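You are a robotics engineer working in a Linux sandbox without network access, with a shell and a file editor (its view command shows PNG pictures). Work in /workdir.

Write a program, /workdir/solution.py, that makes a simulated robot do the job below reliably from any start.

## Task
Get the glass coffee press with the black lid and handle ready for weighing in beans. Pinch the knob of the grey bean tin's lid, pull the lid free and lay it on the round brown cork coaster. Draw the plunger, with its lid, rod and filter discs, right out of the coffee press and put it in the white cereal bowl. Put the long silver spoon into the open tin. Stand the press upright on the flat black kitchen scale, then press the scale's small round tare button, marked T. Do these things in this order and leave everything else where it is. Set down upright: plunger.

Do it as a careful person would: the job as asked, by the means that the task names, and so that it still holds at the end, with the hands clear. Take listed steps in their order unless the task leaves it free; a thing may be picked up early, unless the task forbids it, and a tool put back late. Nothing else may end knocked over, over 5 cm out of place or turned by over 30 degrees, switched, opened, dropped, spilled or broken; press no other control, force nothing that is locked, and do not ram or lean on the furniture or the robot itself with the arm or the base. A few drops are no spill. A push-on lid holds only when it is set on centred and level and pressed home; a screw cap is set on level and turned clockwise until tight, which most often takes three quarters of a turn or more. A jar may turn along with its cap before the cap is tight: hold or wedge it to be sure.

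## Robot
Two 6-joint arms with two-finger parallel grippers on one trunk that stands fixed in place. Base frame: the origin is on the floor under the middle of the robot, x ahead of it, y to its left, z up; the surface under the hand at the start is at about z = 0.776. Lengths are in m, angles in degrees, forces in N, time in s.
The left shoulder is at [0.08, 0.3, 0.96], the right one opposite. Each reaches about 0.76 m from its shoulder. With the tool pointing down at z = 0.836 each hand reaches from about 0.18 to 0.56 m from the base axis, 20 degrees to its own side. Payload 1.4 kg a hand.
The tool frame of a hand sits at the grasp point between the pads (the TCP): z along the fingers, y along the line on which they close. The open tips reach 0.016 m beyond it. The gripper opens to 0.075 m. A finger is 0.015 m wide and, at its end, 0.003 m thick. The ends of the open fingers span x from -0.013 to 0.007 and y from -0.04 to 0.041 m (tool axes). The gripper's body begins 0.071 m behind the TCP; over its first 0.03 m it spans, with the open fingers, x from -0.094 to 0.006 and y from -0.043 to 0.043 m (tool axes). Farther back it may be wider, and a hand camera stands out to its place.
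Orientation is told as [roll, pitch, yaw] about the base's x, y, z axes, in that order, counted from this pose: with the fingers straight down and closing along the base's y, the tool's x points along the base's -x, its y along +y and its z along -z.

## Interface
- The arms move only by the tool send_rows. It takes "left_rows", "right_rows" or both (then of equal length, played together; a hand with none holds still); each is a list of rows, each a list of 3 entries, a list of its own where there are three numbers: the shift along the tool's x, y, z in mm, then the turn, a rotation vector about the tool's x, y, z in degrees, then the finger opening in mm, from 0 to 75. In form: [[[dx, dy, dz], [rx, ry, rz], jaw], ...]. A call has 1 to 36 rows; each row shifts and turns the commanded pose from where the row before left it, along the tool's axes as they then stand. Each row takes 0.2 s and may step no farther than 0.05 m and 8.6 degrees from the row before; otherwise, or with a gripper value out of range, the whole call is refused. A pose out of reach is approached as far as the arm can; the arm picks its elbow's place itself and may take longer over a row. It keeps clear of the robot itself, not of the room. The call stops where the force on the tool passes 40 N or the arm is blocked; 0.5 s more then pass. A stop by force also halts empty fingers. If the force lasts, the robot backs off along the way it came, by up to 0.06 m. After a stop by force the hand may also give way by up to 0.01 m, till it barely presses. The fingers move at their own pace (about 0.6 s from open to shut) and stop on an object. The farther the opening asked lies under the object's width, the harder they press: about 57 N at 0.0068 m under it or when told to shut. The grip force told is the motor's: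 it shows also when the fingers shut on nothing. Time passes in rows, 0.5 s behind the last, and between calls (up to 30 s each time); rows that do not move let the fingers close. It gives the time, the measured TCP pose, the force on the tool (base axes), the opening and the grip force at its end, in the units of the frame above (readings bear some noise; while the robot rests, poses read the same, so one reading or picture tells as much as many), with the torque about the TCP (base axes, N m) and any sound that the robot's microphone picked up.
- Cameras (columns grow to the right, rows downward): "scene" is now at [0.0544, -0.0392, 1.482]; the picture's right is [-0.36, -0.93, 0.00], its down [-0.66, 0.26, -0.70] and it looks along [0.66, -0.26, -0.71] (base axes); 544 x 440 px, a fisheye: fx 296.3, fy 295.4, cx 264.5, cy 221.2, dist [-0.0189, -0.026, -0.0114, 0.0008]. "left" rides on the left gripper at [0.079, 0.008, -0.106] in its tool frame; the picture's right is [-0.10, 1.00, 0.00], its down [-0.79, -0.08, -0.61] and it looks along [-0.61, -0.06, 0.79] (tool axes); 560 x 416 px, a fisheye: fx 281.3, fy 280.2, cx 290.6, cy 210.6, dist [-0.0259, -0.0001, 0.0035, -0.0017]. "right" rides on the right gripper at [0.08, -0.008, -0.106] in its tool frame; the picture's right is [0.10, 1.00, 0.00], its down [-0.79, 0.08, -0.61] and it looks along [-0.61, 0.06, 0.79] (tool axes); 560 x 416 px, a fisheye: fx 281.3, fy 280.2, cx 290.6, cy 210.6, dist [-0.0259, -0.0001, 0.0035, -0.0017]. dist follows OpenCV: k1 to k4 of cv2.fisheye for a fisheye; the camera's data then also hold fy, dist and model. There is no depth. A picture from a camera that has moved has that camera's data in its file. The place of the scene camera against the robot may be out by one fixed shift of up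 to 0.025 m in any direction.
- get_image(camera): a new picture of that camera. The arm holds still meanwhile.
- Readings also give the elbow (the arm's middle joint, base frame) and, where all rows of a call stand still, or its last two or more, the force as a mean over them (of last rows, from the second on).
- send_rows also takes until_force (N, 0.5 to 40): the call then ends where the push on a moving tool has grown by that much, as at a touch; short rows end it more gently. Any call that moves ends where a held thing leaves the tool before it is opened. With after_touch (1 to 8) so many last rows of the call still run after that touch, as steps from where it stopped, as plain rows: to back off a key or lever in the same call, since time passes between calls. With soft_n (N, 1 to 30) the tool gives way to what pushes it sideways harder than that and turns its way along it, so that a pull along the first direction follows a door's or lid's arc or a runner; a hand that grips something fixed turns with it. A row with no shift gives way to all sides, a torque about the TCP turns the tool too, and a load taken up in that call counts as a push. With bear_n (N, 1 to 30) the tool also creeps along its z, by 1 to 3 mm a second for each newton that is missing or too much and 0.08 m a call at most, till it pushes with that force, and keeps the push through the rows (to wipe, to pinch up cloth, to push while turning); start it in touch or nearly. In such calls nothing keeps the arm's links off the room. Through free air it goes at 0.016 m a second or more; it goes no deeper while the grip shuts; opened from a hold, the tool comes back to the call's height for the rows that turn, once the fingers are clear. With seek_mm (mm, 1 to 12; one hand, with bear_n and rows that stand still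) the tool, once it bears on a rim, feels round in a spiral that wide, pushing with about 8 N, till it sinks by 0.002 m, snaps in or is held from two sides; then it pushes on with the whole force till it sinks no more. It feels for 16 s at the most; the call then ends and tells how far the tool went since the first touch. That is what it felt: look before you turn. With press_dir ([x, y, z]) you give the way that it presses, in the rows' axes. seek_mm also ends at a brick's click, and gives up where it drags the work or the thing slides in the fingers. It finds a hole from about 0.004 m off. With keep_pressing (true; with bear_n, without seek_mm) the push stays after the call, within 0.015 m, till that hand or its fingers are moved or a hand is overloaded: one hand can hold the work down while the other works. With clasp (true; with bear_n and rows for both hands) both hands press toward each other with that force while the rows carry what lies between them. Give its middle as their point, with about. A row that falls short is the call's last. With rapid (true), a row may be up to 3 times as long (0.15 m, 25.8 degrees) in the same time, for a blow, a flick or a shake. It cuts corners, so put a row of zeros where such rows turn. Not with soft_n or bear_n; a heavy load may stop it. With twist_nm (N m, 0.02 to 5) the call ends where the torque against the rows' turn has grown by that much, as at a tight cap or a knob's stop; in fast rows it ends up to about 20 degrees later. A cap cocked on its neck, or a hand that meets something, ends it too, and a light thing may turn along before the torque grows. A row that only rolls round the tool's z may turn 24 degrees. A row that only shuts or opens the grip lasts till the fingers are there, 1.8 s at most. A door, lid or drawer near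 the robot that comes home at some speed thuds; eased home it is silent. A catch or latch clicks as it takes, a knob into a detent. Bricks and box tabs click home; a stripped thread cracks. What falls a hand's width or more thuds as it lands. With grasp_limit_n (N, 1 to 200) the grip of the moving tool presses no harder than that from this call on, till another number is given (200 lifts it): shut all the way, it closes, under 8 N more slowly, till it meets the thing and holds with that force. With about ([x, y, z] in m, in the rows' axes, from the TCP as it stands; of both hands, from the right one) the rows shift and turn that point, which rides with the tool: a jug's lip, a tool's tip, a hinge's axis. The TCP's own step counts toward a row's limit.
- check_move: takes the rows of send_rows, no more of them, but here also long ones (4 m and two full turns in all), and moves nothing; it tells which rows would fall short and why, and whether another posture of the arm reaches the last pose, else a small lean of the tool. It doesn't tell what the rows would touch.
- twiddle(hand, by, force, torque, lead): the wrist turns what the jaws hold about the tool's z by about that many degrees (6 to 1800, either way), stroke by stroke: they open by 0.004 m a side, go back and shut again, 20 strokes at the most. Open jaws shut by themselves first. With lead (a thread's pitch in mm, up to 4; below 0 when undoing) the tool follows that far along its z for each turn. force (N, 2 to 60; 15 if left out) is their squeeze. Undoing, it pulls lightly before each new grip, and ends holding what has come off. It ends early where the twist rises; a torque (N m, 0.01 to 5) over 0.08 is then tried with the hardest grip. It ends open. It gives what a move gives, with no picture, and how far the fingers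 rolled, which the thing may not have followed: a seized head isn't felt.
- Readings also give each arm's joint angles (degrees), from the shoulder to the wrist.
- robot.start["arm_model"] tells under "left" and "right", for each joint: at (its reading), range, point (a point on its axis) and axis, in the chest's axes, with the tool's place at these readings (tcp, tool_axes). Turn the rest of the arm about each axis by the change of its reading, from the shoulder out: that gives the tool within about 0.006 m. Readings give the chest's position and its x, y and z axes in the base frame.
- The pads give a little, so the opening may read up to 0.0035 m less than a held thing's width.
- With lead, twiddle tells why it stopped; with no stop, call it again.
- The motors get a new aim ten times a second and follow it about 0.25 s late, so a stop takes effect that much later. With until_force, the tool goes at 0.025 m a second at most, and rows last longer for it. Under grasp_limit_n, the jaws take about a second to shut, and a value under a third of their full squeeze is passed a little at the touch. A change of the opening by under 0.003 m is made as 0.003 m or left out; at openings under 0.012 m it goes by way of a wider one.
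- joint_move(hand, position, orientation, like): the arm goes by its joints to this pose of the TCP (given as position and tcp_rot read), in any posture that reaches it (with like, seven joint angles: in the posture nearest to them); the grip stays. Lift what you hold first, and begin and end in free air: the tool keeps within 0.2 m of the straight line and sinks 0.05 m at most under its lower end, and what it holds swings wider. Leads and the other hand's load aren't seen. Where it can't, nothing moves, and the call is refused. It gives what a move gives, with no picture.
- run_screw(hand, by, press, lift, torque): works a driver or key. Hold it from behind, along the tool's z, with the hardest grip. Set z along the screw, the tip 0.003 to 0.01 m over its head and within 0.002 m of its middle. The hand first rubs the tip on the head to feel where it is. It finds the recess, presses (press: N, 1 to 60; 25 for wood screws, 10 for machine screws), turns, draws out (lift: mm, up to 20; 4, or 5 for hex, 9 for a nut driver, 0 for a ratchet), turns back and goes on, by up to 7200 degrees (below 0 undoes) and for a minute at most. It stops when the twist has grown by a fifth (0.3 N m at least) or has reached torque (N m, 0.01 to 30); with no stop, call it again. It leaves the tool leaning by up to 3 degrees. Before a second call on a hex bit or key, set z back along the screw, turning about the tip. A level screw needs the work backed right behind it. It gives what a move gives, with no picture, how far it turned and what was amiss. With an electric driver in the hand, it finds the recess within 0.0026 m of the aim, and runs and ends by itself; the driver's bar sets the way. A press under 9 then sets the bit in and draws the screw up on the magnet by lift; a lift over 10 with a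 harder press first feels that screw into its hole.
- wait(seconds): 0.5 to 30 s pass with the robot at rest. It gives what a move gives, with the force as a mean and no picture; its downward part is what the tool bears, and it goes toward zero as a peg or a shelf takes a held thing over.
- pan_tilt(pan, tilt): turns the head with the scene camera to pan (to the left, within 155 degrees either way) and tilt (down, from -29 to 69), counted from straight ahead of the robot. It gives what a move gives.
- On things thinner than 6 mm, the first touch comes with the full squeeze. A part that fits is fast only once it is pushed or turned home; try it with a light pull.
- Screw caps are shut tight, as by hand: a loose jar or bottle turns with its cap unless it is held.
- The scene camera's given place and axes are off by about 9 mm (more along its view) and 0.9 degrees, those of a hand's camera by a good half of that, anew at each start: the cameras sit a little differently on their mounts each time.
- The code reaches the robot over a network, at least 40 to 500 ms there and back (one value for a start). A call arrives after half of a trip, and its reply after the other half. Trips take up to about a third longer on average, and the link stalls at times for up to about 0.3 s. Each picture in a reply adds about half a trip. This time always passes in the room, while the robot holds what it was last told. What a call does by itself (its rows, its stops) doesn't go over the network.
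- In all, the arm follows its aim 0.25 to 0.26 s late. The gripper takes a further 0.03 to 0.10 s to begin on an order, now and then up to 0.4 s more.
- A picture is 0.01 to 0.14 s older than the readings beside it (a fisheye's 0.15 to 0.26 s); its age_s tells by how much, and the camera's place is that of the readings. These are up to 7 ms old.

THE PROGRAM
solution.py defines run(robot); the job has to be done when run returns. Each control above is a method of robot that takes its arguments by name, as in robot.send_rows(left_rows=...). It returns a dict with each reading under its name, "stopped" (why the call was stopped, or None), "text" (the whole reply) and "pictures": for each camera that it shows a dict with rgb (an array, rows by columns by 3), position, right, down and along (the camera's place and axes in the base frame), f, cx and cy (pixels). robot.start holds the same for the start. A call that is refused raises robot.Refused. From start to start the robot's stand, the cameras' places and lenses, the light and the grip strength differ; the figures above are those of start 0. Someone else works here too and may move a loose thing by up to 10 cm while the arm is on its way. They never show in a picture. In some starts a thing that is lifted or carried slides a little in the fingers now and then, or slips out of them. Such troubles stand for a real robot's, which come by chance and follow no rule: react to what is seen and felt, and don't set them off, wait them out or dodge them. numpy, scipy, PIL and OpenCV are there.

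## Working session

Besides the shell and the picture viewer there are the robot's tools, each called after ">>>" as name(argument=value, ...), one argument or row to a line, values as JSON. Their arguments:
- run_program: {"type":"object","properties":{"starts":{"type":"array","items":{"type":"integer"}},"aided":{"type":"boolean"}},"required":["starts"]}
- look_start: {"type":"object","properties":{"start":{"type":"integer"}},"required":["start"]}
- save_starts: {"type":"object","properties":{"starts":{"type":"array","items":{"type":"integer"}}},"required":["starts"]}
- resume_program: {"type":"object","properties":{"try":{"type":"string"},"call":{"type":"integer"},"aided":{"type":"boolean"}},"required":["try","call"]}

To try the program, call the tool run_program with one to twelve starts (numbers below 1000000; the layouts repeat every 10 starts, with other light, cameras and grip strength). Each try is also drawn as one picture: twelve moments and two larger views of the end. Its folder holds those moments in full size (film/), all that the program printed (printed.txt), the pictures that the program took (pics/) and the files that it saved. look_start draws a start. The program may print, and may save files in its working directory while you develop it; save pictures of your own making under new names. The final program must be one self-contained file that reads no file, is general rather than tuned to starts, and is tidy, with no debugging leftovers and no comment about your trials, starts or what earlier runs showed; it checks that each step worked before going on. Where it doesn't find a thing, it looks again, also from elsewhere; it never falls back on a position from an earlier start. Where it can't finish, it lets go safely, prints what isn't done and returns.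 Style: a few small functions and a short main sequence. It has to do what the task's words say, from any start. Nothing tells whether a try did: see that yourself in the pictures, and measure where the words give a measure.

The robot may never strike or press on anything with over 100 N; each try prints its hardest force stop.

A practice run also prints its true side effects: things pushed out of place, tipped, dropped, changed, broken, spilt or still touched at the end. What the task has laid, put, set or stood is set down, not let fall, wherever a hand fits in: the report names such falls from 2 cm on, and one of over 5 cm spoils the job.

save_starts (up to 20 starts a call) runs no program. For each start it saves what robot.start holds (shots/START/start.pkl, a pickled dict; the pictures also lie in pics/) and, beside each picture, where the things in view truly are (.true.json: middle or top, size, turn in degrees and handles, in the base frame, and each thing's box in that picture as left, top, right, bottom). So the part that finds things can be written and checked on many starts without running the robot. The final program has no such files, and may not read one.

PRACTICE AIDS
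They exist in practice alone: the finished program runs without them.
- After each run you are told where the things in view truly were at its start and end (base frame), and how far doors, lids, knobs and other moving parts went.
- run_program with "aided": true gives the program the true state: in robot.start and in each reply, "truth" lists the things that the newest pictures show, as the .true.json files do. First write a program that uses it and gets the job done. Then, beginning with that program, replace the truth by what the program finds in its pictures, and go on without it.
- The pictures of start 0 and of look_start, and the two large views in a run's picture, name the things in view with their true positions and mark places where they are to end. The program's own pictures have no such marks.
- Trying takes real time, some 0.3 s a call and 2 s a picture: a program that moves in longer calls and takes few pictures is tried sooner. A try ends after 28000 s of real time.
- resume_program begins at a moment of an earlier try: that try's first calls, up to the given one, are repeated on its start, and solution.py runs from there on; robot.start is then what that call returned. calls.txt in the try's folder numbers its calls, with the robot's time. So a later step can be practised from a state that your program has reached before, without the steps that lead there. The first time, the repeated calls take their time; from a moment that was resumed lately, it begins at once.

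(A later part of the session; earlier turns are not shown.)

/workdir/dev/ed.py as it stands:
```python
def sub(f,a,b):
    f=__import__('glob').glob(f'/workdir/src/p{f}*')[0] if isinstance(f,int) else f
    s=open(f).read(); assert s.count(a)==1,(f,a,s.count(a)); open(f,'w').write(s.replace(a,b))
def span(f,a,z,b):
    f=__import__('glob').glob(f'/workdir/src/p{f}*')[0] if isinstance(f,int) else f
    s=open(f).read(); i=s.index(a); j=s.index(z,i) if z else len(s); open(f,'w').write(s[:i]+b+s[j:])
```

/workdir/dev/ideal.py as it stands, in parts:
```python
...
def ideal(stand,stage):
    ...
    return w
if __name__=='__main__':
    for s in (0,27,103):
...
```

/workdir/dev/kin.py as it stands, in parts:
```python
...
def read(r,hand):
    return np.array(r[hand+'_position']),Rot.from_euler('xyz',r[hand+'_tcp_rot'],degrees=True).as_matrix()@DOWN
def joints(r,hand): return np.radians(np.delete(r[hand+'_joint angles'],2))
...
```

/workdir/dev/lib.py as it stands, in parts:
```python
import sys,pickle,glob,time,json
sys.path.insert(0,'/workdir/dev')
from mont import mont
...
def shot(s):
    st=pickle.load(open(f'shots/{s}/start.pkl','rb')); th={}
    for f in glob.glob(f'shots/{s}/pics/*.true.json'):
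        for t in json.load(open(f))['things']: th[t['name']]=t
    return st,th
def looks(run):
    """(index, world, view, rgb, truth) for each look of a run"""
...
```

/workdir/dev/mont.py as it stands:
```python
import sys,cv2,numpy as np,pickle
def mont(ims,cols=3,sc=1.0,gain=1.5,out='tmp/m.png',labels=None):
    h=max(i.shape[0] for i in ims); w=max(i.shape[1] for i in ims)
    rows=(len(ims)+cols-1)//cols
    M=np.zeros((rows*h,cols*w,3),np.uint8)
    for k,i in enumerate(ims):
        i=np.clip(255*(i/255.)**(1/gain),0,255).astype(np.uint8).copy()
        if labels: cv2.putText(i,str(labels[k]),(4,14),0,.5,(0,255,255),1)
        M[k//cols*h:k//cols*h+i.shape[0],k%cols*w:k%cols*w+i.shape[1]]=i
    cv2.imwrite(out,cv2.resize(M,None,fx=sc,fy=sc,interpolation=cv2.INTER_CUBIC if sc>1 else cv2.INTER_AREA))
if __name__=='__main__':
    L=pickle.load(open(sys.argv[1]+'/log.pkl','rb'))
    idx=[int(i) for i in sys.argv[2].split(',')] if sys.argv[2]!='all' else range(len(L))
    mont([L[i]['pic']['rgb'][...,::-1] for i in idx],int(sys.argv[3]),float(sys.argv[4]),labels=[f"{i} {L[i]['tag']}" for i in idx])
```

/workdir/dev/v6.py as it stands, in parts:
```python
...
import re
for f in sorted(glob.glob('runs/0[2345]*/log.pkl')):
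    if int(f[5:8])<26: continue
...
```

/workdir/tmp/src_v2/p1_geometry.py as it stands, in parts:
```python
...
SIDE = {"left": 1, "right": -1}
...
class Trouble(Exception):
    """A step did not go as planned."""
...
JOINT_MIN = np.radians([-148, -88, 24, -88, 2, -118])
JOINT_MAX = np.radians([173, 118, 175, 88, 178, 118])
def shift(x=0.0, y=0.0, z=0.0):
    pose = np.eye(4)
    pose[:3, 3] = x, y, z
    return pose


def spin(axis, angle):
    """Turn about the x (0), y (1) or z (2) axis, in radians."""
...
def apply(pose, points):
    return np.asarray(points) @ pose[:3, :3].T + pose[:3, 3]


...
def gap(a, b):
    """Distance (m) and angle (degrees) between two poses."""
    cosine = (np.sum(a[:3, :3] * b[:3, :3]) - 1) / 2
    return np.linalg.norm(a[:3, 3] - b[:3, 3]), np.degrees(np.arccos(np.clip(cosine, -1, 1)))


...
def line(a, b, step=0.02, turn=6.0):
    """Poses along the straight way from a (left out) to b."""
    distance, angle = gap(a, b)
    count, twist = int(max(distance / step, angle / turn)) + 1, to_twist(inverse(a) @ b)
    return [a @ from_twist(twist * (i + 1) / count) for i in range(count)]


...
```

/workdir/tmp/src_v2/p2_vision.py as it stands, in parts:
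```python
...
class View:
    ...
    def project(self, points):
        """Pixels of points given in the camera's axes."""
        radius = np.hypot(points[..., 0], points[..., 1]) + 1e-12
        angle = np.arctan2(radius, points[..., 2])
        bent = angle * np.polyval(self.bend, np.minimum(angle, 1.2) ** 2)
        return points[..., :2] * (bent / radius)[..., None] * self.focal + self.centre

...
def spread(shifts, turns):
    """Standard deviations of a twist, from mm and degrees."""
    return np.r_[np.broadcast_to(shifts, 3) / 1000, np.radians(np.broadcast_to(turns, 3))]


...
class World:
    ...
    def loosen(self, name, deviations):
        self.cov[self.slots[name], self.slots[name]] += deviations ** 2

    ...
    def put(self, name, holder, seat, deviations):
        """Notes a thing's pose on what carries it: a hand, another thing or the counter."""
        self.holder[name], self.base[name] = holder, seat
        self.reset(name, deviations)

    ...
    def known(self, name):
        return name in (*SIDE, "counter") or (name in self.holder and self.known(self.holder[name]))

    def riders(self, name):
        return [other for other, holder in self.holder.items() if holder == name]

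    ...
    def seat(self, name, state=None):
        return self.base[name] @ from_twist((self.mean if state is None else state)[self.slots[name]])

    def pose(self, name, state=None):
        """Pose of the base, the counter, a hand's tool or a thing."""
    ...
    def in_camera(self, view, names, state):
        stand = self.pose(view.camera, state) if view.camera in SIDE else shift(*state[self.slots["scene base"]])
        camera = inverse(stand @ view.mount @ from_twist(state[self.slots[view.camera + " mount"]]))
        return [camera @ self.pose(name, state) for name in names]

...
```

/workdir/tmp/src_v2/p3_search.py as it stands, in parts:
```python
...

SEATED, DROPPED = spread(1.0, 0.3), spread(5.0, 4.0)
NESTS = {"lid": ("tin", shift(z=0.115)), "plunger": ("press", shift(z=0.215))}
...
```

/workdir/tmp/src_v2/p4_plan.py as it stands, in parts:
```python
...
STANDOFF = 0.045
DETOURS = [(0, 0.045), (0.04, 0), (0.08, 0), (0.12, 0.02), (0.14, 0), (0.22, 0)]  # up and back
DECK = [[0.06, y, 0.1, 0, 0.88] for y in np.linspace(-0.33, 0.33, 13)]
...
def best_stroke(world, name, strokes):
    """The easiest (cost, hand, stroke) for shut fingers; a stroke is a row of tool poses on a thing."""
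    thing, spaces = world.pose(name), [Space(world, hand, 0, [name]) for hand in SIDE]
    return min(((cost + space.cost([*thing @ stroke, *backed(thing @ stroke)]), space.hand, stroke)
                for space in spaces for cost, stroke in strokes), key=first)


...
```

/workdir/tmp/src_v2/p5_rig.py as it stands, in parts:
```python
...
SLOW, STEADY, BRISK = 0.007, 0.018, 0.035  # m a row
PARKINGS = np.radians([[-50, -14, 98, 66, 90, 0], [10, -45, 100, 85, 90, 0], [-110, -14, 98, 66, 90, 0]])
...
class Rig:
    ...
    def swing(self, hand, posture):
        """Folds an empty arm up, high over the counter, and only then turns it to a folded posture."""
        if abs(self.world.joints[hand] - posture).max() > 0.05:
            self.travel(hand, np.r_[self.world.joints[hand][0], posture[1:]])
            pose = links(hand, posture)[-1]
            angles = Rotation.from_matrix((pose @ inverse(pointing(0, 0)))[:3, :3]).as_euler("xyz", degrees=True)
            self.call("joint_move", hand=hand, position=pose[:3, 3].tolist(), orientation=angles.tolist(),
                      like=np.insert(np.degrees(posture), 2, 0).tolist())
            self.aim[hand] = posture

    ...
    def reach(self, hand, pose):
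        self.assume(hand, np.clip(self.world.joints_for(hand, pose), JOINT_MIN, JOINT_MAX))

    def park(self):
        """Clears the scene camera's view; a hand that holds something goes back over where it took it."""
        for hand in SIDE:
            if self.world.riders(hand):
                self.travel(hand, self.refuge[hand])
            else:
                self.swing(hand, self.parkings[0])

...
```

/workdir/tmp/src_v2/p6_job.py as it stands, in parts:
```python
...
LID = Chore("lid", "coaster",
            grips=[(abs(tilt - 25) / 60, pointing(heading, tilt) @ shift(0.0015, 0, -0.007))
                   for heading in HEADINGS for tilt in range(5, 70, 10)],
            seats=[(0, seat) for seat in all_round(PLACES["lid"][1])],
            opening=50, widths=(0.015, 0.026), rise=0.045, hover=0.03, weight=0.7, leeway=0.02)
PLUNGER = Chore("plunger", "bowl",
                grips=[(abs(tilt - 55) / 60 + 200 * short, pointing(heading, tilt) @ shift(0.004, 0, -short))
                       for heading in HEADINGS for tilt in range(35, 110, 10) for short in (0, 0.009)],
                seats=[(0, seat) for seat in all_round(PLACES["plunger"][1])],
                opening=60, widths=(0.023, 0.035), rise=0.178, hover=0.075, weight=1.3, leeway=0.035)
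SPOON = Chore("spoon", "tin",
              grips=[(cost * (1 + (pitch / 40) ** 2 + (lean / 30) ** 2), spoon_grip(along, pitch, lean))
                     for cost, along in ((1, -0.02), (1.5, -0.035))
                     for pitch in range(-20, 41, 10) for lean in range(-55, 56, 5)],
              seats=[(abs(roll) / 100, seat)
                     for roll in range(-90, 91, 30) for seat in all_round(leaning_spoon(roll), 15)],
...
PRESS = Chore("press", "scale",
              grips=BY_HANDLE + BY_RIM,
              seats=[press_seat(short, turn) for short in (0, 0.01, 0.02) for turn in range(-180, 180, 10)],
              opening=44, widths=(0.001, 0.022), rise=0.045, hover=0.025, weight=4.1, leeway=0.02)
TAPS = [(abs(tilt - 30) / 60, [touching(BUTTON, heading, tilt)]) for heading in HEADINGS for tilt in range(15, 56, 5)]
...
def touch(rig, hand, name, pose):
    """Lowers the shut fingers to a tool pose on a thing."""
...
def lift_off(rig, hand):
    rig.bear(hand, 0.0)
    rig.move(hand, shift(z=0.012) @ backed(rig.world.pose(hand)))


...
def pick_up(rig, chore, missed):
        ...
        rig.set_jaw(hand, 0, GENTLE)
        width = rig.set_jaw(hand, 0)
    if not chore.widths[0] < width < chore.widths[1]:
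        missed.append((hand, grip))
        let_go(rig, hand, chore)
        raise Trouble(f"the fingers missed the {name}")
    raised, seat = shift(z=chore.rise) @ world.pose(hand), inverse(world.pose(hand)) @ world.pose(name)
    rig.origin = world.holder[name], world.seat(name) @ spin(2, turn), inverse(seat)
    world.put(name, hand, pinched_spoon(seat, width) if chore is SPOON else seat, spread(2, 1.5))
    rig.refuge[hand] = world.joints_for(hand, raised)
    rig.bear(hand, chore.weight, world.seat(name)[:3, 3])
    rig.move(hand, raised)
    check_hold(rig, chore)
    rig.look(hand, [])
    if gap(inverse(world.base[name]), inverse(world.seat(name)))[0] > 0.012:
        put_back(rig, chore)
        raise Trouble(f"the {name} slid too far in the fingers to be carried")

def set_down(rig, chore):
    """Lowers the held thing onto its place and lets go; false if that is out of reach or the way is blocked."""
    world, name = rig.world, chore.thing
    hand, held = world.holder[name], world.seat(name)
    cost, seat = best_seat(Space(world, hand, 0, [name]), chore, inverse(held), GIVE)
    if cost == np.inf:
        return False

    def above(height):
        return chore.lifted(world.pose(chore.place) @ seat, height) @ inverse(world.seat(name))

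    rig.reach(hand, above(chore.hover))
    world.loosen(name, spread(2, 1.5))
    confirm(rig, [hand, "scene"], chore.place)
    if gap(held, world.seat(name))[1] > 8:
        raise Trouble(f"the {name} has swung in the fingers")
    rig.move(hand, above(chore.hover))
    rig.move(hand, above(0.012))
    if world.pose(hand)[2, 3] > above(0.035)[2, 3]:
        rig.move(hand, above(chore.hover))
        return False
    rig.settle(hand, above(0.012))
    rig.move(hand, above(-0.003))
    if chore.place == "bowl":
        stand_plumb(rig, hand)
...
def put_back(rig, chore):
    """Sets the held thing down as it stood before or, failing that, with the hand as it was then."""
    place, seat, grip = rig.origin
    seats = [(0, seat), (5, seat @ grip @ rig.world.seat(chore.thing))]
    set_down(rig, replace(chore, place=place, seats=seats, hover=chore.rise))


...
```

```bash
cd /workdir && for r in 041_start235 049_start103 049_start1083; do echo == $r; awk '/GRIP spoon/{s=""} {s=s"\n"$0} /released/{if (s ~ /GRIP spoon/ && !(s ~ /GRIP press/)) t=s} END{print t}' runs/$r/out.txt | cut -c1-130 | grep -E "GRIP|bear|move|reach|settle" | tail -9; done; OMP_NUM_THREADS=1 python3 - <<'E'
import pickle,numpy as np
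for r in ('041_start235','049_start103','049_start1083','041_start236'):
    L=pickle.load(open(f'/workdir/runs/{r}/log.pkl','rb')); old=None; print(r)
    for i,(c,a,rr,T) in enumerate(L):
        if 'spoon' not in T: continue
        s=T['spoon']; o=np.array(T['bean tin']['centre'])-[0,0,.045]
        t='%s h%s tilt %s yaw %s foot %s tin %s'%(np.round((s['centre']-o)*1000),np.round((s['handles'][0]-o)*1000),s['tilt'],s['yaw'],np.round((np.array(s['foot_top_z'])-o[2])*1000),o[:2])
        if t!=old and s['centre'][2]-o[2]>.03: print(' ',i,t)
        old=t
E
```

```text
== 041_start235
    . bear 120 l 231.2 0.3 lag [ 0.  -0.6 -0.2 -0.3  0.  -0.1] Fz 2.4 w 0.0085 q [-6 41 95 44 91 92]
    . move 121 l 233.4 err [-1  1 -2] 0.7 lag [-0.1  1.2  0.1  0.1 -0.1 -0.4] Fz -2.8 w 0.0081 q [-6 38 93 51 91 92]
    . reach 124 l 243.2 err [ 0  1 -3] 0.5 lag [-0.1 -0.3 -0.2  0.9  0.1  0.3] Fz 2.1 w 0.0019 q [ 30   6 115  -3  92  -3]
    . move 127 l 245.2 err [-2  1 -4] 0.7 lag [-0.2  0.8  0.8  0.1  0.3 -0.5] Fz -3.5 w 0.0019 q [ 30   5 115  -2  91  -2]
    . move 128 l 249.5 err [-1 -1  0] 0.4 lag [ 0.1 -0.5 -0.5  1.2  0.1 -0.1] Fz 1.9 w 0.0019 q [ 30  13 130 -25  91  -1]
    . settle 128 l 249.5 err [-1 -1  0] 0.4 lag [ 0.1 -0.5 -0.5  1.2  0.1 -0.1] Fz 1.9 w 0.0019 q [ 30  13 130 -25  91  -1]
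    . move 129 l 251.1 err [ 2 -1  4] 0.5 lag [ 0.1 -0.8 -0.7  1.  -0.3  0.4] Fz 2.4 w 0.0019 q [ 30  15 132 -30  91  -1]
    . bear 130 l 252.1 0.0 lag [ 0.1 -0.9 -0.3 -0.3 -0.5  0.4] Fz 3.1 w 0.0019 q [ 30  15 132 -31  90  -2]
    . move 135 l 260.4 err [0 1 1] 0.2 lag [ 0.1  0.3 -0.4 -0.4  0.1  0.2] Fz -1.2 w 0.0318 q [ 30   3 139 -26  91  -1]
== 049_start103
    . bear 95 l 203.2 0.3 lag [-0.4 -0.8 -0.6 -0.4  0.5 -0.2] Fz 2.8 w 0.008 q [-31  42  93  46  78 101]
    . move 96 l 205.7 err [-1 -3 -1] 0.6 lag [-0.1  0.8  0.7 -0.2 -0.   0.1] Fz -1.5 w 0.0018 q [-30  38  91  53  79 101]
    . reach 99 l 215.8 err [ 0  0 -4] 0.3 lag [-0.2  1.  -0.1  0.5 -0.3  0.4] Fz 0.2 w 0.0018 q [ 3 12 97 23 92 -4]
    . move 102 l 218.5 err [-1  0 -3] 0.6 lag [-0.1  0.9 -0.2  0.  -0.4 -0. ] Fz -0.1 w 0.0018 q [ 3 11 97 23 92 -4]
    . move 103 l 222.9 err [ 1  0 -2] 0.2 lag [-0.1 -0.1 -0.5  0.7 -0.1 -0.3] Fz 1.5 w 0.0018 q [  3  15 116   1  92  -4]
    . settle 103 l 222.9 err [ 1  0 -2] 0.2 lag [-0.1 -0.1 -0.5  0.7 -0.1 -0.3] Fz 1.5 w 0.0018 q [  3  15 116   1  92  -4]
    . move 104 l 224.7 err [2 0 2] 0.7 lag [ 0.1 -0.6 -0.2  0.2  0.3 -0.1] Fz 1.6 w 0.0018 q [  3  16 119  -3  92  -4]
    . bear 105 l 226.1 0.0 lag [ 0.1 -0.5 -0.  -0.3  0.3 -0.1] Fz 1.8 w 0.0018 q [  3  16 119  -4  92  -4]
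    . move 110 l 235.2 err [-1  0 -1] 0.1 lag [-0.2  0.5 -0.1 -0.9 -0.4 -0.4] Fz -1.2 w 0.0318 q [  3   6 124   2  92  -4]
== 049_start1083
    . bear 95 l 180.4 0.3 lag [-0.4 -1.  -0.5 -0.1  0.3 -0. ] Fz 3.4 w 0.0066 q [-30  42  92  47  79 101]
    . move 96 l 182.6 err [ 0 -1 -3] 0.7 lag [-0.2  1.4  0.  -0.1 -0.1  0.3] Fz -2.5 w 0.0018 q [-30  39  89  54  79 100]
    . reach 99 l 192.3 err [ 0  1 -3] 0.3 lag [-0.3 -0.4  0.   0.5 -0.3  0.1] Fz 0.3 w 0.0018 q [ 3 11 99 22 92 -4]
    . move 102 l 194.0 err [-2  0 -4] 1.0 lag [-0.2  0.5  0.6  0.4  0.2 -0.5] Fz -2.3 w 0.0018 q [ 3 11 98 23 92 -4]
    . move 103 l 198.0 err [-1 -2  0] 0.3 lag [-0.  -0.7 -0.2  0.8  0.1 -0.3] Fz 1.6 w 0.0018 q [  3  14 118   0  92  -4]
    . settle 103 l 198.0 err [-1 -2  0] 0.3 lag [-0.  -0.7 -0.2  0.8  0.1 -0.3] Fz 1.6 w 0.0018 q [  3  14 118   0  92  -4]
    . move 104 l 199.6 err [1 1 0] 0.3 lag [ 0.  -0.3 -0.4  0.3 -0.4 -0.3] Fz 3.5 w 0.0018 q [  3  15 120  -4  92  -4]
    . bear 105 l 200.6 0.0 lag [ 0.1 -0.4 -0.2 -0.2 -0.3 -0.2] Fz 1.1 w 0.0018 q [  3  15 120  -4  92  -4]
    . move 110 l 208.4 err [-1 -1 -3] 0.2 lag [-0.1  0.7  0.1 -1.3 -0.4 -0.4] Fz 0.4 w 0.0318 q [  3   5 125   1  92  -3]
041_start235
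  121 [ 20. 198.  33.] h[ 19. 223.  41.] tilt 34 yaw -87.0 foot [-13.  79.] tin [0.446 0.091]
  122 [ 20. 198.  33.] h[ 18. 223.  42.] tilt 35 yaw -87.0 foot [-14.  81.] tin [0.446 0.091]
  124 [ 48. -20. 200.] h[ 48. -25. 226.] tilt 101 yaw 90.0 foot [104. 296.] tin [0.446 0.091]
  126 [ 48. -20. 200.] h[ 48. -25. 226.] tilt 100 yaw 90.0 foot [104. 296.] tin [0.446 0.091]
  127 [ 43. -22. 200.] h[ 44. -27. 226.] tilt 99 yaw 94.0 foot [104. 297.] tin [0.446 0.091]
  128 [ 23. -15. 108.] h[ 24. -20. 134.] tilt 99 yaw 103.0 foot [ 12. 205.] tin [0.455 0.088]
  129 [ 24. -15.  98.] h[ 25. -20. 124.] tilt 99 yaw 100.0 foot [  1. 195.] tin [0.455 0.088]
  130 [ 24. -15.  98.] h[ 25. -20. 124.] tilt 99 yaw 99.0 foot [  2. 195.] tin [0.455 0.088]
  132 [ 23. -30.  94.] h[ 25. -39. 119.] tilt 106 yaw 101.0 foot [ -1. 189.] tin [0.455 0.088]
049_start103
  96 [-20. 151.  43.] h[-36. 171.  41.] tilt 93 yaw -52.0 foot [18. 67.] tin [0.492 0.283]
  99 [ 37.   7. 195.] h[ 51.   3. 217.] tilt 97 yaw 163.0 foot [105. 285.] tin [0.492 0.283]
  102 [ 33.   7. 198.] h[ 48.   3. 220.] tilt 97 yaw 163.0 foot [108. 288.] tin [0.492 0.283]
  103 [ 24.   7. 102.] h[ 38.   3. 124.] tilt 97 yaw 163.0 foot [ 12. 192.] tin [0.492 0.283]
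  104 [23.  7. 91.] h[ 37.   3. 113.] tilt 97 yaw 163.0 foot [  0. 181.] tin [0.492 0.283]
  105 [22.  6. 88.] h[ 35.   3. 110.] tilt 97 yaw 163.0 foot [ -3. 178.] tin [0.492 0.283]
  106 [22.  6. 88.] h[ 36.   3. 110.] tilt 97 yaw 163.0 foot [ -2. 178.] tin [0.492 0.283]
  107 [29.  4. 80.] h[ 45.   1. 100.] tilt 94 yaw 166.0 foot [ -5. 166.] tin [0.492 0.283]
  108 [29.  4. 80.] h[ 45.   1. 100.] tilt 93 yaw 166.0 foot [ -5. 166.] tin [0.492 0.283]
  110 [29.  4. 80.] h[ 45.   1. 100.] tilt 92 yaw 166.0 foot [ -5. 166.] tin [0.492 0.283]
  112 [29.  4. 80.] h[ 45.   1. 100.] tilt 92 yaw 166.0 foot [ -5. 165.] tin [0.492 0.283]
  139 [29.  4. 80.] h[ 45.   1. 100.] tilt 91 yaw 166.0 foot [ -5. 165.] tin [0.492 0.283]
  161 [28.  4. 80.] h[ 45.   1. 100.] tilt 90 yaw 166.0 foot [ -5. 165.] tin [0.492 0.283]
  165 [28.  5. 80.] h[ 45.   1. 100.] tilt 89 yaw 166.0 foot [ -5. 165.] tin [0.492 0.283]
  166 [28.  5. 80.] h[ 45.   1. 100.] tilt 89 yaw 166.0 foot [ -6. 165.] tin [0.492 0.283]
  168 [28.  5. 80.] h[ 45.   1. 100.] tilt 88 yaw 166.0 foot [ -6. 165.] tin [0.492 0.283]
  173 [28.  5. 80.] h[ 45.   1. 100.] tilt 87 yaw 166.0 foot [ -6. 165.] tin [0.492 0.283]
  176 [28.  5. 80.] h[ 45.   1. 100.] tilt 86 yaw 166.0 foot [ -6. 165.] tin [0.492 0.283]
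  186 [28.  5. 80.] h[ 45.   1. 100.] tilt 85 yaw 166.0 foot [ -6. 165.] tin [0.492 0.283]
  188 [28.  5. 79.] h[ 45.   1. 100.] tilt 85 yaw 166.0 foot [ -6. 165.] tin [0.492 0.283]
  190 [29.  5. 79.] h[ 45.   1. 100.] tilt 84 yaw 166.0 foot [ -6. 165.] tin [0.492 0.283]
  191 [29.  5. 79.] h[ 45.   1. 100.] tilt 84 yaw 166.0 foot [ -7. 165.] tin [0.492 0.283]
  192 [29.  5. 79.] h[ 45.   1. 100.] tilt 83 yaw 166.0 foot [ -7. 165.] tin [0.492 0.283]
  193 [29.  5. 79.] h[ 45.   2. 100.] tilt 83 yaw 166.0 foot [ -7. 166.] tin [0.492 0.283]
  194 [29.  5. 79.] h[ 45.   2. 100.] tilt 82 yaw 166.0 foot [ -7. 166.] tin [0.492 0.283]
049_start1083
  96 [-17. 154.  42.] h[-33. 174.  40.] tilt 92 yaw -53.0 foot [14. 70.] tin [0.49  0.282]
  99 [ 34.   7. 200.] h[ 49.   2. 221.] tilt 97 yaw 163.0 foot [111. 288.] tin [0.49  0.282]
  102 [ 32.   6. 199.] h[ 47.   2. 221.] tilt 97 yaw 163.0 foot [111. 288.] tin [0.49  0.282]
  103 [ 21.   4. 106.] h[ 36.   0. 128.] tilt 97 yaw 163.0 foot [ 17. 195.] tin [0.49  0.282]
  104 [22.  4. 91.] h[ 36.   0. 113.] tilt 97 yaw 163.0 foot [  2. 180.] tin [0.49  0.282]
  105 [21.  5. 90.] h[ 36.   1. 112.] tilt 97 yaw 163.0 foot [  1. 179.] tin [0.49  0.282]
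  106 [21.  4. 90.] h[ 36.   0. 112.] tilt 97 yaw 163.0 foot [  1. 179.] tin [0.49  0.282]
  107 [29.  3. 80.] h[46.  0. 99.] tilt 89 yaw 167.0 foot [ -4. 163.] tin [0.49  0.282]
  108 [29.  3. 80.] h[46.  0. 99.] tilt 89 yaw 167.0 foot [ -4. 164.] tin [0.49  0.282]
  109 [28.  4. 79.] h[45.  0. 99.] tilt 89 yaw 168.0 foot [ -4. 163.] tin [0.49  0.282]
  110 [28.  4. 79.] h[45.  0. 99.] tilt 88 yaw 168.0 foot [ -5. 163.] tin [0.49  0.282]
  112 [28.  4. 79.] h[45.  1. 99.] tilt 87 yaw 169.0 foot [ -5. 163.] tin [0.49  0.282]
  132 [28.  4. 79.] h[45.  1. 98.] tilt 86 yaw 169.0 foot [ -6. 163.] tin [0.49  0.282]
  146 [28.  4. 78.] h[45.  1. 98.] tilt 86 yaw 169.0 foot [ -6. 163.] tin [0.49  0.282]
  147 [28.  4. 78.] h[45.  1. 98.] tilt 84 yaw 170.0 foot [ -7. 163.] tin [0.49  0.282]
  148 [27.  4. 78.] h[44.  2. 98.] tilt 83 yaw 170.0 foot [ -8. 163.] tin [0.49  0.282]
  149 [28.  4. 78.] h[45.  2. 98.] tilt 80 yaw 171.0 foot [ -8. 163.] tin [0.49  0.282]
  150 [28.  4. 78.] h[45.  2. 98.] tilt 79 yaw 171.0 foot [ -8. 164.] tin [0.49  0.282]
  152 [28.  5. 78.] h[45.  2. 98.] tilt 77 yaw 171.0 foot [ -8. 164.] tin [0.49  0.282]
  155 [28.  5. 78.] h[45.  2. 98.] tilt 76 yaw 171.0 foot [ -9. 164.] tin [0.49  0.282]
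  156 [28.  5. 77.] h[45.  3. 98.] tilt 73 yaw 172.0 foot [ -9. 164.] tin [0.49  0.282]
  157 [28.  5. 77.] h[45.  3. 97.] tilt 73 yaw 172.0 foot [ -9. 164.] tin [0.49  0.282]
  159 [28.  5. 77.] h[45.  3. 97.] tilt 72 yaw 172.0 foot [ -9. 164.] tin [0.49  0.282]
  161 [28.  5. 77.] h[45.  3. 97.] tilt 71 yaw 172.0 foot [ -9. 164.] tin [0.49  0.282]
  164 [28.  5. 77.] h[45.  3. 97.] tilt 69 yaw 172.0 foot [ -9. 163.] tin [0.49  0.282]
  166 [28.  5. 77.] h[45.  3. 97.] tilt 67 yaw 173.0 foot [ -9. 163.] tin [0.49  0.282]
  172 [28.  5. 77.] h[45.  3. 97.] tilt 66 yaw 173.0 foot [ -9. 163.] tin [0.49  0.282]
  174 [28.  5. 77.] h[45.  4. 97.] tilt 66 yaw 173.0 foot [ -9. 163.] tin [0.49  0.282]
  176 [28.  5. 77.] h[45.  4. 97.] tilt 65 yaw 173.0 foot [ -9. 163.] tin [0.49  0.282]
  177 [28.  5. 77.] h[45.  4. 97.] tilt 64 yaw 173.0 foot [ -9. 162.] tin [0.49  0.282]
  178 [28.  5. 76.] h[45.  4. 97.] tilt 63 yaw 173.0 foot [ -9. 162.] tin [0.49  0.282]
  180 [29.  5. 76.] h[45.  4. 97.] tilt 62 yaw 173.0 foot [ -9. 162.] tin [0.49  0.282]
  183 [29.  5. 76.] h[45.  4. 96.] tilt 61 yaw 174.0 foot [ -9. 162.] tin [0.49  0.282]
  188 [29.  5. 76.] h[45.  4. 96.] tilt 60 yaw 174.0 foot [ -9. 161.] tin [0.49  0.282]
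  192 [29.  5. 76.] h[45.  4. 96.] tilt 59 yaw 174.0 foot [ -9. 161.] tin [0.49  0.282]
  193 [29.  5. 76.] h[46.  4. 96.] tilt 59 yaw 174.0 foot [ -9. 161.] tin [0.49  0.282]
  194 [29.  5. 76.] h[46.  4. 96.] tilt 58 yaw 174.0 foot [ -9. 161.] tin [0.49  0.282]
  196 [29.  5. 76.] h[46.  4. 96.] tilt 58 yaw 174.0 foot [ -9. 160.] tin [0.49  0.282]
  198 [29.  5. 76.] h[46.  4. 96.] tilt 57 yaw 174.0 foot [ -9. 160.] tin [0.49  0.282]
  200 [29.  5. 76.] h[46.  4. 96.] tilt 57 yaw 174.0 foot [ -8. 160.] tin [0.49  0.282]
  210 [29.  5. 76.] h[46.  4. 96.] tilt 56 yaw 175.0 foot [ -8. 160.] tin [0.49  0.282]
  213 [29.  5. 76.] h[46.  4. 96.] tilt 56 yaw 175.0 foot [ -8. 159.] tin [0.49  0.282]
  215 [29.  5. 76.] h[46.  4. 96.] tilt 55 yaw 175.0 foot [ -8. 159.] tin [0.49  0.282]
  216 [29.  5. 75.] h[46.  4. 96.] tilt 55 yaw 175.0 foot [ -8. 159.] tin [0.49  0.282]
041_start236
  103 [ 72. 130.  40.] h[ 71. 156.  40.] tilt 16 yaw -87.0 foot [26. 55.] tin [0.435 0.138]
  106 [ 27. -19. 201.] h[ 40. -25. 223.] tilt 61 yaw 155.0 foot [112. 290.] tin [0.435 0.138]
  109 [ 28. -21. 203.] h[ 40. -26. 226.] tilt 62 yaw 156.0 foot [114. 292.] tin [0.435 0.138]
  110 [ 16. -14. 103.] h[ 28. -19. 125.] tilt 61 yaw 157.0 foot [ 14. 192.] tin [0.435 0.138]
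  111 [ 16. -13. 103.] h[ 29. -19. 125.] tilt 61 yaw 156.0 foot [ 14. 192.] tin [0.435 0.138]
  112 [ 17. -13. 104.] h[ 30. -19. 127.] tilt 61 yaw 156.0 foot [ 15. 193.] tin [0.435 0.138]
  113 [ 16. -12.  90.] h[ 28. -18. 113.] tilt 62 yaw 155.0 foot [  1. 180.] tin [0.435 0.138]
  114 [ 16. -11.  88.] h[ 28. -17. 111.] tilt 62 yaw 156.0 foot [ -1. 177.] tin [0.435 0.138]
  115 [ 15. -11.  87.] h[ 27. -16. 110.] tilt 62 yaw 156.0 foot [ -2. 176.] tin [0.435 0.138]
  116 [ 25. -16.  78.] h[ 41. -23.  97.] tilt 49 yaw 155.0 foot [ -1. 156.] tin [0.435 0.138]
  118 [ 24. -16.  77.] h[ 41. -23.  97.] tilt 49 yaw 155.0 foot [ -1. 156.] tin [0.435 0.138]
  119 [ 24. -15.  77.] h[ 41. -23.  97.] tilt 49 yaw 154.0 foot [ -1. 156.] tin [0.435 0.138]
  121 [ 24. -15.  77.] h[ 40. -23.  97.] tilt 49 yaw 154.0 foot [ -1. 156.] tin [0.435 0.138]
  137 [ 24. -15.  77.] h[ 40. -23.  97.] tilt 49 yaw 154.0 foot [ -1. 155.] tin [0.435 0.138]
  140 [ 24. -15.  77.] h[ 40. -23.  96.] tilt 49 yaw 154.0 foot [ -1. 155.] tin [0.435 0.138]
  149 [ 24. -15.  77.] h[ 40. -23.  96.] tilt 48 yaw 154.0 foot [ -1. 155.] tin [0.435 0.138]
  168 [ 24. -15.  77.] h[ 40. -23.  96.] tilt 48 yaw 154.0 foot [ -1. 154.] tin [0.435 0.138]
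```

```bash
cd /workdir && grep -A22 "GRIP spoon" runs/041_start235/out.txt | grep -E "GRIP|look" | cut -c1-80 | tail -6; grep -h "GRIP spoon" runs/0[34]*_start2[0-9][0-9]/out.txt | cut -c1-45 | sort | uniq -c | sort -rn | head -5; grep -n -B2 -A22 "GRIP spoon" runs/037_start227/out.txt | grep -E "GRIP|look|w 0.00" | cut -c1-130 | head -30
```

```text
GRIP spoon left z [-0.   -0.09 -1.  ] turn 0.0 cpu 44
  look 30 left left:0.83/116 lid:0.87/107(3,3,-1) 
  look 31 left left:0.83/116 lid:0.86/101(3,3,-1) coaster:0.88/22(4,4,-1) 
  look 32 left lid:0.88/89(3,4,-1) coaster:0.94/23(4,4,-1) 
  look 33 left plunger:0.70/127(7,-1,-2) press:0.68/151(5,0,-1 y0) scale:0.79/55
  look 34 scene lid:0.69/135(3,4,-1) plunger:0.78/95(7,-1,-2) press:0.81/177(5,0
     14 GRIP spoon left z [-0.    0.09 -1.  ] turn 0.
      4 GRIP spoon left z [-0.    0.09 -1.  ] cpu 35
      2 GRIP spoon left z [-0.   -0.09 -1.  ] turn 0.
      2 GRIP spoon left z [-0.    0.09 -1.  ] cpu 36
      2 GRIP spoon left z [-0.    0.09 -1.  ] cpu 31
157:GRIP spoon left z [-0.    0.09 -1.  ] turn 0.0 cpu 38
159-  look 37 left left:0.53/118 lid:0.75/133(-3,8,1) coaster:0.41/28w0.45(0,8,1) 
162-  look 38 left left:0.81/121 lid:0.73/71(-3,8,1) coaster:0.04/36w0.09(0,8,1) 
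165-  look 39 scene lid:0.66/135(-3,8,1) plunger:0.83/96(0,2,-1) press:0.81/178(-3,4,1 y0) scale:0.81/99(0,4,0 y0) tin:0.69/95(-1,
166-  look 40 left left:0.68/122 lid:0.60/135(-3,8,1) tin:0.43/68w0.45(-1,6,0) 
168-  look 41 left left:0.68/121 lid:0.58/131(-3,8,1) scale:0.75/67(0,4,0 y0) tin:0.59/95(-1,5,0) 
170-  look 42 left left:0.75/122 lid:0.67/132(-3,8,1) press:0.65/65(-2,4,1 y0) scale:0.64/120(0,4,0 y0) tin:0.68/95(-1,5,0) 
172-  look 43 left left:0.76/122 lid:0.64/119(-4,8,1) press:0.63/115(-2,4,1 y0) scale:0.77/117(0,4,0 y0) tin:0.57/88(-1,5,0) 
176:GRIP spoon left z [-0.    0.09 -1.  ] turn 0.0 cpu 51
178-  look 44 left left:0.71/120 lid:0.75/97(-4,8,1) coaster:0.00/19w0.10(-1,8,0) 
181-  look 45 left left:0.83/120 lid:0.79/41(-4,8,1) coaster:0.00/26w0.07(-1,8,0) 
188-    . set_jaw 179 l 319.4 8 lag [ 0.  -1.9 -0.4  1.7 -0.7  0.1] Fz 5.6 w 0.0087 q [-9 56 68 50 90 86]
189-    . set_jaw 180 l 320.8 0 lag [ 0.  -1.9 -0.4  1.7 -0.7  0.1] Fz 4.6 w 0.0087 q [-9 56 68 50 90 86]
190-    . bear 181 l 321.8 0.3 lag [ 0.  -0.9 -0.1  2.3 -0.   0.1] Fz 2.3 w 0.0087 q [-9 56 68 50 90 86]
191-    . move 182 l 324.1 err [-3 -1 -4] 0.9 lag [ 0.   1.2  0.5 -0.1 -0.2  0.1] Fz -1.4 w 0.0086 q [-9 54 65 57 90 86]
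192-    . set_jaw 183 l 325.5 0 lag [ 0.   1.2  0.5 -0.1 -0.2  0.1] Fz -3.0 w 0.0086 q [-9 54 65 57 90 86]
193-  look 46 left lid:0.84/41(-4,8,1) coaster:0.01/23w0.09(-1,8,0) 
195-    . reach 185 l 327.2 err [-2  1  0] 0.2 lag [ 0.1 -1.2  1.7 -1.1 -0.   0.3] Fz 0.0 w 0.0086 q [-11  60  52  65  90  85]
196-  look 47 left  
197-  look 48 scene lid:0.59/135(-4,8,1) plunger:0.83/96(0,2,-2) press:0.80/178(-2,4,1 y0) scale:0.81/99(0,4,0 y0) tin:0.71/95(-1,
198-    . move 188 l 328.9 err [-1 -1  1] 0.4 lag [ 0.  -0.6  0.3 -0.1  0.6 -0.1] Fz 0.1 w 0.0086 q [-10  61  50  67  90  85]
221:GRIP spoon left z [-0.    0.09 -1.  ] turn 0.0 cpu 64
223-  look 55 left left:0.82/118 lid:0.76/92(-4,8,1) 
226-  look 56 left left:0.82/118 lid:0.81/40(-4,8,1) coaster:0.00/26w0.08(-1,8,0) 
233-    . set_jaw 223 l 396.6 8 lag [-0.1 -2.  -0.5  1.3 -0.9 -0.3] Fz 5.0 w 0.0086 q [-8 56 67 50 90 86]
234-    . set_jaw 224 l 402.8 0 lag [-0.1 -2.  -0.5  1.3 -0.9 -0.3] Fz 5.3 w 0.0086 q [-8 56 67 50 90 86]
235-    . bear 225 l 403.8 0.3 lag [-0.  -1.2  0.2  1.6 -0.1 -0.2] Fz 3.2 w 0.0086 q [-8 56 68 50 90 87]
236-    . move 226 l 406.0 err [-3  1 -3] 0.9 lag [ 0.1  1.1  0.4  0.1 -0.   0.2] Fz -1.7 w 0.0083 q [-8 54 64 56 90 86]
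237-    . set_jaw 227 l 407.4 0 lag [ 0.1  1.1  0.4  0.1 -0.   0.2] Fz -2.1 w 0.0083 q [-8 54 64 56 90 86]
238-  look 57 left lid:0.83/41(-4,8,1) coaster:0.01/25w0.08(-1,8,0) 
```

```bash
cd /workdir && cat > dev/v9.py <<'E'
from lib import *
ims=[];lab=[]
def draw(w,v,rgb,h,seat):
    im=rgb[...,::-1].copy(); C=w.in_camera(v,[h],w.mean)[0]
    for ang,col in ((0,(0,0,255)),(15,(0,255,255)),(30,(0,255,0)),(45,(255,255,0)),(60,(255,0,0))):
        for p in ([0.094,0,.008],[0.03,0,.012]):
            u,vv=v.project(apply(C@spin(1,-np.radians(ang))@seat,p)); cv2.line(im,(int(u)+25,int(vv)),(int(u)+45,int(vv)),col,1)
    return im
for n,w,v,rgb,T in looks('runs/041_start235'):
    if n in (32,33):
        ims.append(draw(w,v,rgb,'left',w.seat('spoon'))); lab.append(f'235 {n}')
        if n==33:
            for s,i in ((405,131),(407,154)):
                ims.append(draw(w,v,cv2.imread(f'runs/053_start{s}/pics/{i}_left.png')[...,::-1],'left',w.seat('spoon'))); lab.append(str(s))
                j=json.load(open(f'runs/053_start{s}/pics/{i}_left.json')); print({k:j[k] for k in j if k in('f','fy','cx','cy')})
            print(v.focal,v.centre)
mont([i[:260,120:440] for i in ims],4,1.4,labels=lab)
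E
OMP_NUM_THREADS=1 python3 dev/v9.py
```

```text
{'f': 281.3, 'cx': 290.6, 'cy': 210.6, 'fy': 280.2}
{'f': 281.3, 'cx': 290.6, 'cy': 210.6, 'fy': 280.2}
[281.3 280.2] [290.6 210.6]
```

View /workdir/tmp/m.png

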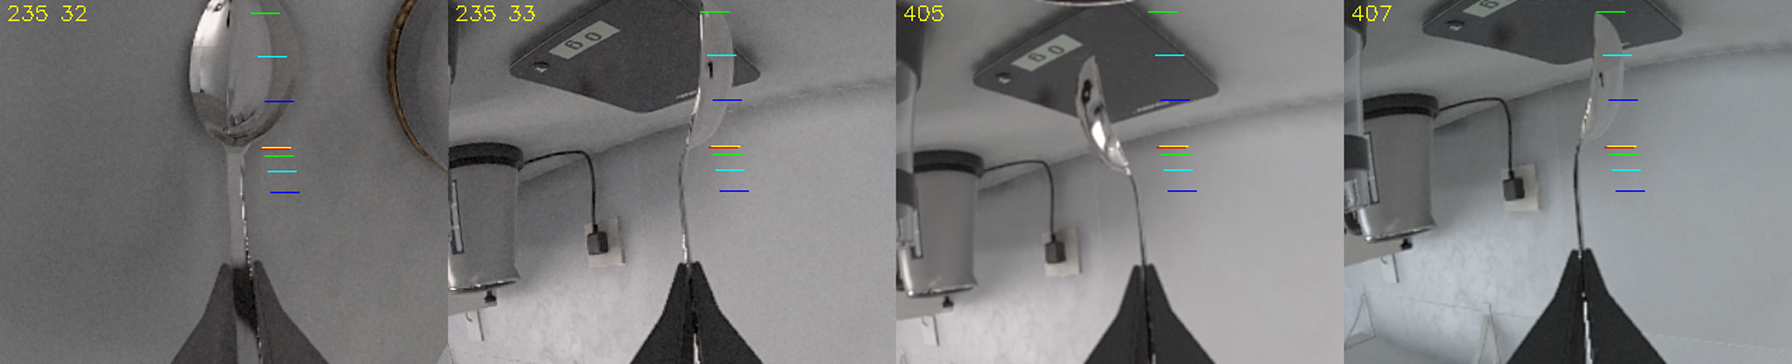

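```bash
cd /workdir/dev && cat > e12.py <<'E'
from ed import *
sub(4,'DETOURS = [(0, 0.045), (0.04, 0), (0.08, 0),','DETOURS = [(0, 0.045), (0.04, 0), (0.06, 0.02), (0.08, 0),')
sub(6,'''def set_down(rig, chore):
''','''def carry(rig, hand, pose):
    """Takes a load to a tool pose. A spoon that rolls from its edges onto its faces on the way swings down, too."""
    width = rig.readings[hand + "_width"]
    rig.reach(hand, pose)
    if "spoon" in rig.world.riders(hand) and rig.readings[hand + "_width"] < width - 0.003:
        rig.world.put("spoon", hand, spin(1, -0.42) @ rig.world.seat("spoon"), HELD)


def set_down(rig, chore):
''')
sub(6,'''    rig.reach(hand, above(chore.hover))
    world.loosen(name, spread(2, 1.5))
''','''    carry(rig, hand, above(chore.hover))
    world.loosen(name, HELD)
''')
sub(6,'''        raise Trouble(f"the {name} has swung in the fingers")
''','''        return set_down(rig, chore)  # it has swung in the fingers
''')
sub(6,'else seat, spread(2, 1.5))','else seat, HELD)')
sub(3,'SEATED, DROPPED = spread(1.0, 0.3), spread(5.0, 4.0)','SEATED, HELD, DROPPED = spread(1.0, 0.3), spread(2.0, 1.5), spread(5.0, 4.0)')
E
python3 e12.py; cat > mc.py <<'E'
import sys; sys.path.insert(0,'/workdir/dev')
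import lib
from ideal import *
import collections
class Mock(Rig):
    def __init__(s,w):
        s.world=w; s.aim=dict(w.joints); s.jaw=dict.fromkeys(SIDE,75); s.load=dict.fromkeys(SIDE,(0.,np.zeros(3)))
        s.parkings,s.refuge,s.origin=list(PARKINGS),dict(s.aim),None; s.readings={h+'_width':.02 for h in SIDE}; s.roll=False
        for h in SIDE: w.joints[h]=s.aim[h]=PARKINGS[0]
    def call(s,c,**a):
        if c=='joint_move': s.world.joints[a['hand']]=np.radians(np.delete(a['like'],2))
    def follow(s,h,path,pace):
        s.world.joints[h]=s.aim[h]=np.clip(path[-1],JOINT_MIN,JOINT_MAX)
        if s.roll and pace==STEADY and 'spoon' in s.world.riders(h): s.readings[h+'_width']=.0018
    def nudge(s,*a): pass
    def play(s,*a,**k): pass
    def set_jaw(s,h,o,sq=200):
        s.jaw[h]=o; s.readings[h+'_width']=max(o/1000,s.w); return s.readings[h+'_width']
    def look(s,c,wanted): return None,{}
lib.confirm=lambda *a:None; lib.scoop=lambda *a:None; lib.stand_plumb=lambda *a:None
RAD=dict(tin=.05,coaster=.05,press=.075,bowl=.076,scale=.12,spoon=.06)
def one(seed):
    rng=np.random.default_rng(seed); s=rng.choice([*range(120),*range(1000,1100)]); T=shot(s)[1]
    if 'bean tin' not in T: return
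    t=T['bean tin']; w=ideal((*(t['centre'][:2]+rng.normal(size=2)*.005),t['yaw']),0); w.mean[w.slots['counter']]=t['foot_top_z'][0]
    for h in SIDE: w.mean[w.slots[h+' joints']]=rng.normal(size=6)*np.radians([0.4,0.6,1.2,2.5,2,3])
    rig=Mock(w); rig.roll=rng.random()<.3; notes=[]; mv=rng.integers(8)
    for i,c in enumerate((LID,PLUNGER,SPOON,PRESS,None)):
        if i==mv and c:
            n=rng.choice([c.place,c.thing if c.thing in RAD else w.holder[c.thing]])
            for _ in range(30):
                a=rng.random()*6.28; P=shift(*rng.uniform(.04,.1)*np.array([np.cos(a),np.sin(a)]))@w.seat(n)
                if all(gap(P,w.seat(o))[0]>RAD[n]+RAD[o]+.01 for o in RAD if o!=n): notes.append('moved %s %s'%(n,np.round((P-w.seat(n))[:2,3],2))); w.put(n,'counter',P,SEATED); break
        missed=[]; ok=False
        for k in range(5):
            try:
                rig.park()
                if c is None:
                    cost,h,(tap,)=best_stroke(w,'scale',TAPS)
                    if cost==np.inf: raise Trouble('tare reach')
                    rig.w=0; touch(rig,h,'scale',tap); lift_off(rig,h); rig.park(); ok=True; break
                rig.w=np.mean(c.widths)
                if w.holder[c.thing]==c.place: ok=True; break
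                if w.holder[c.thing] not in SIDE: pick_up(rig,c,missed)
                if not set_down(rig,c): notes.append('putback '+c.thing); put_back(rig,c)
            except Trouble as e:
                import traceback
                fr=[f.name for f in traceback.extract_tb(e.__traceback__)][1:3]
                notes.append('%s: %s %s'%(c.thing if c else 'tare',str(e)[:22],'/'.join(fr)))
                if 'no arm' in str(e): break
        if not ok: notes.append('FAILED'); break
    if any(not n.startswith('moved') for n in notes): print(seed,s,np.round(t['centre'][:2],2),t['yaw'],'roll'*rig.roll,dict(collections.Counter(notes)),flush=True)
if __name__=='__main__':
    for seed in range(int(sys.argv[1]),int(sys.argv[2])): one(seed)
    print('end')
E
cd ..; (OMP_NUM_THREADS=1 timeout 560 python3 dev/mc.py 0 60 > tmp/mc0.txt 2>&1 &); time OMP_NUM_THREADS=1 timeout 560 python3 dev/mc.py 100 160 > tmp/mc1.txt 2>&1; sleep 5; cat tmp/mc0.txt tmp/mc1.txt
```

```text
Traceback (most recent call last):
  File "/workdir/dev/mc.py", line 54, in <module>
    for seed in range(int(sys.argv[1]),int(sys.argv[2])): one(seed)
                                                          ~~~^^^^^^
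  File "/workdir/dev/mc.py", line 43, in one
    if w.holder[c.thing]==c.place: ok=True; break
       ~~~~~~~~^^^^^^^^^
KeyError: 'spoon'
143 1083 [0.49 0.28] -51.0  {'plunger: no arm reaches both th pick_up/plan': 1, 'FAILED': 1}
end
real	2m58.274s
user	2m56.486s
sys	0m0.079s
```

```bash
cd /workdir && python3 - <<'E'
import sys; sys.path.insert(0,'dev')
from ed import *
sub('/workdir/dev/mc.py',"                rig.w=np.mean(c.widths)\n","                rig.w=np.mean(c.widths)\n                if not w.known(c.thing): w.put(c.thing,*rig.origin[:2],SEATED); rig.roll=False\n")
E
(OMP_NUM_THREADS=1 timeout 570 python3 dev/mc.py 0 100 > tmp/mc0.txt 2>&1; OMP_NUM_THREADS=1 timeout 250 python3 dev/mc.py 400 470 >> tmp/mc0.txt 2>&1 ) & time OMP_NUM_THREADS=1 timeout 570 python3 dev/mc.py 200 370 > tmp/mc1.txt 2>&1; sleep 5; cat tmp/mc0.txt tmp/mc1.txt
```

```text
24 84 [ 0.59 -0.14] -90.0  {'moved spoon [-0.04  0.04]': 1, 'putback spoon': 1}
36 84 [ 0.59 -0.14] -90.0 roll {'moved bowl [-0.06  0.01]': 1, 'putback press': 1}
45 1083 [0.49 0.28] -51.0  {'putback press': 1}
end
404 1083 [0.49 0.28] -51.0  {'moved tin [ 0.01 -0.06]': 1, 'putback press': 1, 'tare: tare reach ': 5, 'FAILED': 1}
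438 1083 [0.49 0.28] -51.0  {'putback press': 1}
end
211 34 [ 0.59 -0.14] -90.0 roll {'moved scale [ 0.1  -0.03]': 1, 'press: no arm reaches both th pick_up/plan': 1, 'FAILED': 1}
245 1097 [0.49 0.12] -88.0  {'moved scale [0.08 0.02]': 1, 'press: no arm reaches both th pick_up/plan': 1, 'FAILED': 1}
250 87 [0.49 0.12] -88.0  {'moved bowl [-0.08  0.01]': 1, 'putback press': 1}
270 1007 [ 0.54 -0.3 ] -133.0  {'spoon: no arm reaches both th pick_up/plan': 1, 'FAILED': 1}
287 1083 [0.49 0.28] -51.0 roll {'putback press': 1}
end
real	8m17.216s
user	16m14.457s
sys	0m0.476s
```

```bash
cd /workdir && cat > dev/v10.py <<'E'
from lib import *
import re
for f in sorted(glob.glob('runs/0[2345]*/log.pkl')):
    if int(f[5:8])<27: continue
    L=pickle.load(open(f,'rb'))
    if L[-1][3]['plunger']['tilt']<3 or L[-1][3]['plunger']['tilt']>60: continue
    txt=open(f[:-7]+'out.txt').read()
    seg=txt[txt.rfind('GRIP plunger'):]; pre=seg[:seg.find('released')]
    i0=int(re.findall(r'\. bear (\d+) \w [\d.]+ 0.0',pre)[-1])
    o=[];old=None
    for c,a,r,T in L[i0-2:]:
        if T['plunger']['tilt']!=old and 'time_s' in r: old=T['plunger']['tilt']; o.append('%d@%d'%(old,r['time_s']))
    print(f[5:-8],' '.join(o),'end',L[-1][2].get('time_s'),'| n',pre.count('bed_in'),'| est',re.findall(r'plunger:[\d.]+/\d+\([^)]*?(t[\d/]+)?\)',seg[seg.find('released'):])[:4])
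E
OMP_NUM_THREADS=1 python3 dev/v10.py; python3 - <<'E'
import sys,glob,cv2
sys.path.insert(0,'/workdir/dev')
from mont import mont
L=['070','080','088']
S=['093','119','223','285']
ims=[cv2.imread(glob.glob(f'/workdir/runs/053_start409/pics/{i}_*.png')[0])[0:300,140:440] for i in L]+[cv2.resize(cv2.imread(glob.glob(f'/workdir/runs/053_start409/pics/{i}_*.png')[0])[105:205,300:400],(300,300),interpolation=cv2.INTER_CUBIC) for i in S]
mont([cv2.convertScaleAbs(i,alpha=1.6) for i in ims],4,1.4,labels=L+S)
E
```

```text
028_start202 1@116 2@119 3@121 end 330.1 | n 2 | est ['t1/3', 't1/3', 't1/3', 't1/3']
033_start11 1@112 3@119 end 351.1 | n 2 | est ['t2/3', 't2/3', 't2/3', 't2/3']
033_start223 1@137 2@144 3@149 end None | n 1 | est ['t2/3', 't2/3', 't2/3', 't2/3']
035_start94 1@137 3@142 end 386.5 | n 3 | est ['t3/3', 't3/3', 't3/3', 't2/3']
037_start227 1@207 12@531 end 591.6 | n 2 | est ['', '', '', '']
049_start103 1@131 5@142 end 396.2 | n 1 | est ['t3/5', 't3/5', 't3/5', 't4/5']
051_start1007 1@147 2@153 3@155 end 562.1 | n 2 | est ['t1/3', 't1/3', 't1/3', 't1/3']
051_start103 1@129 2@135 3@140 end 393.8 | n 1 | est ['t2/3', 't2/3', 't2/3', 't2/3']
```

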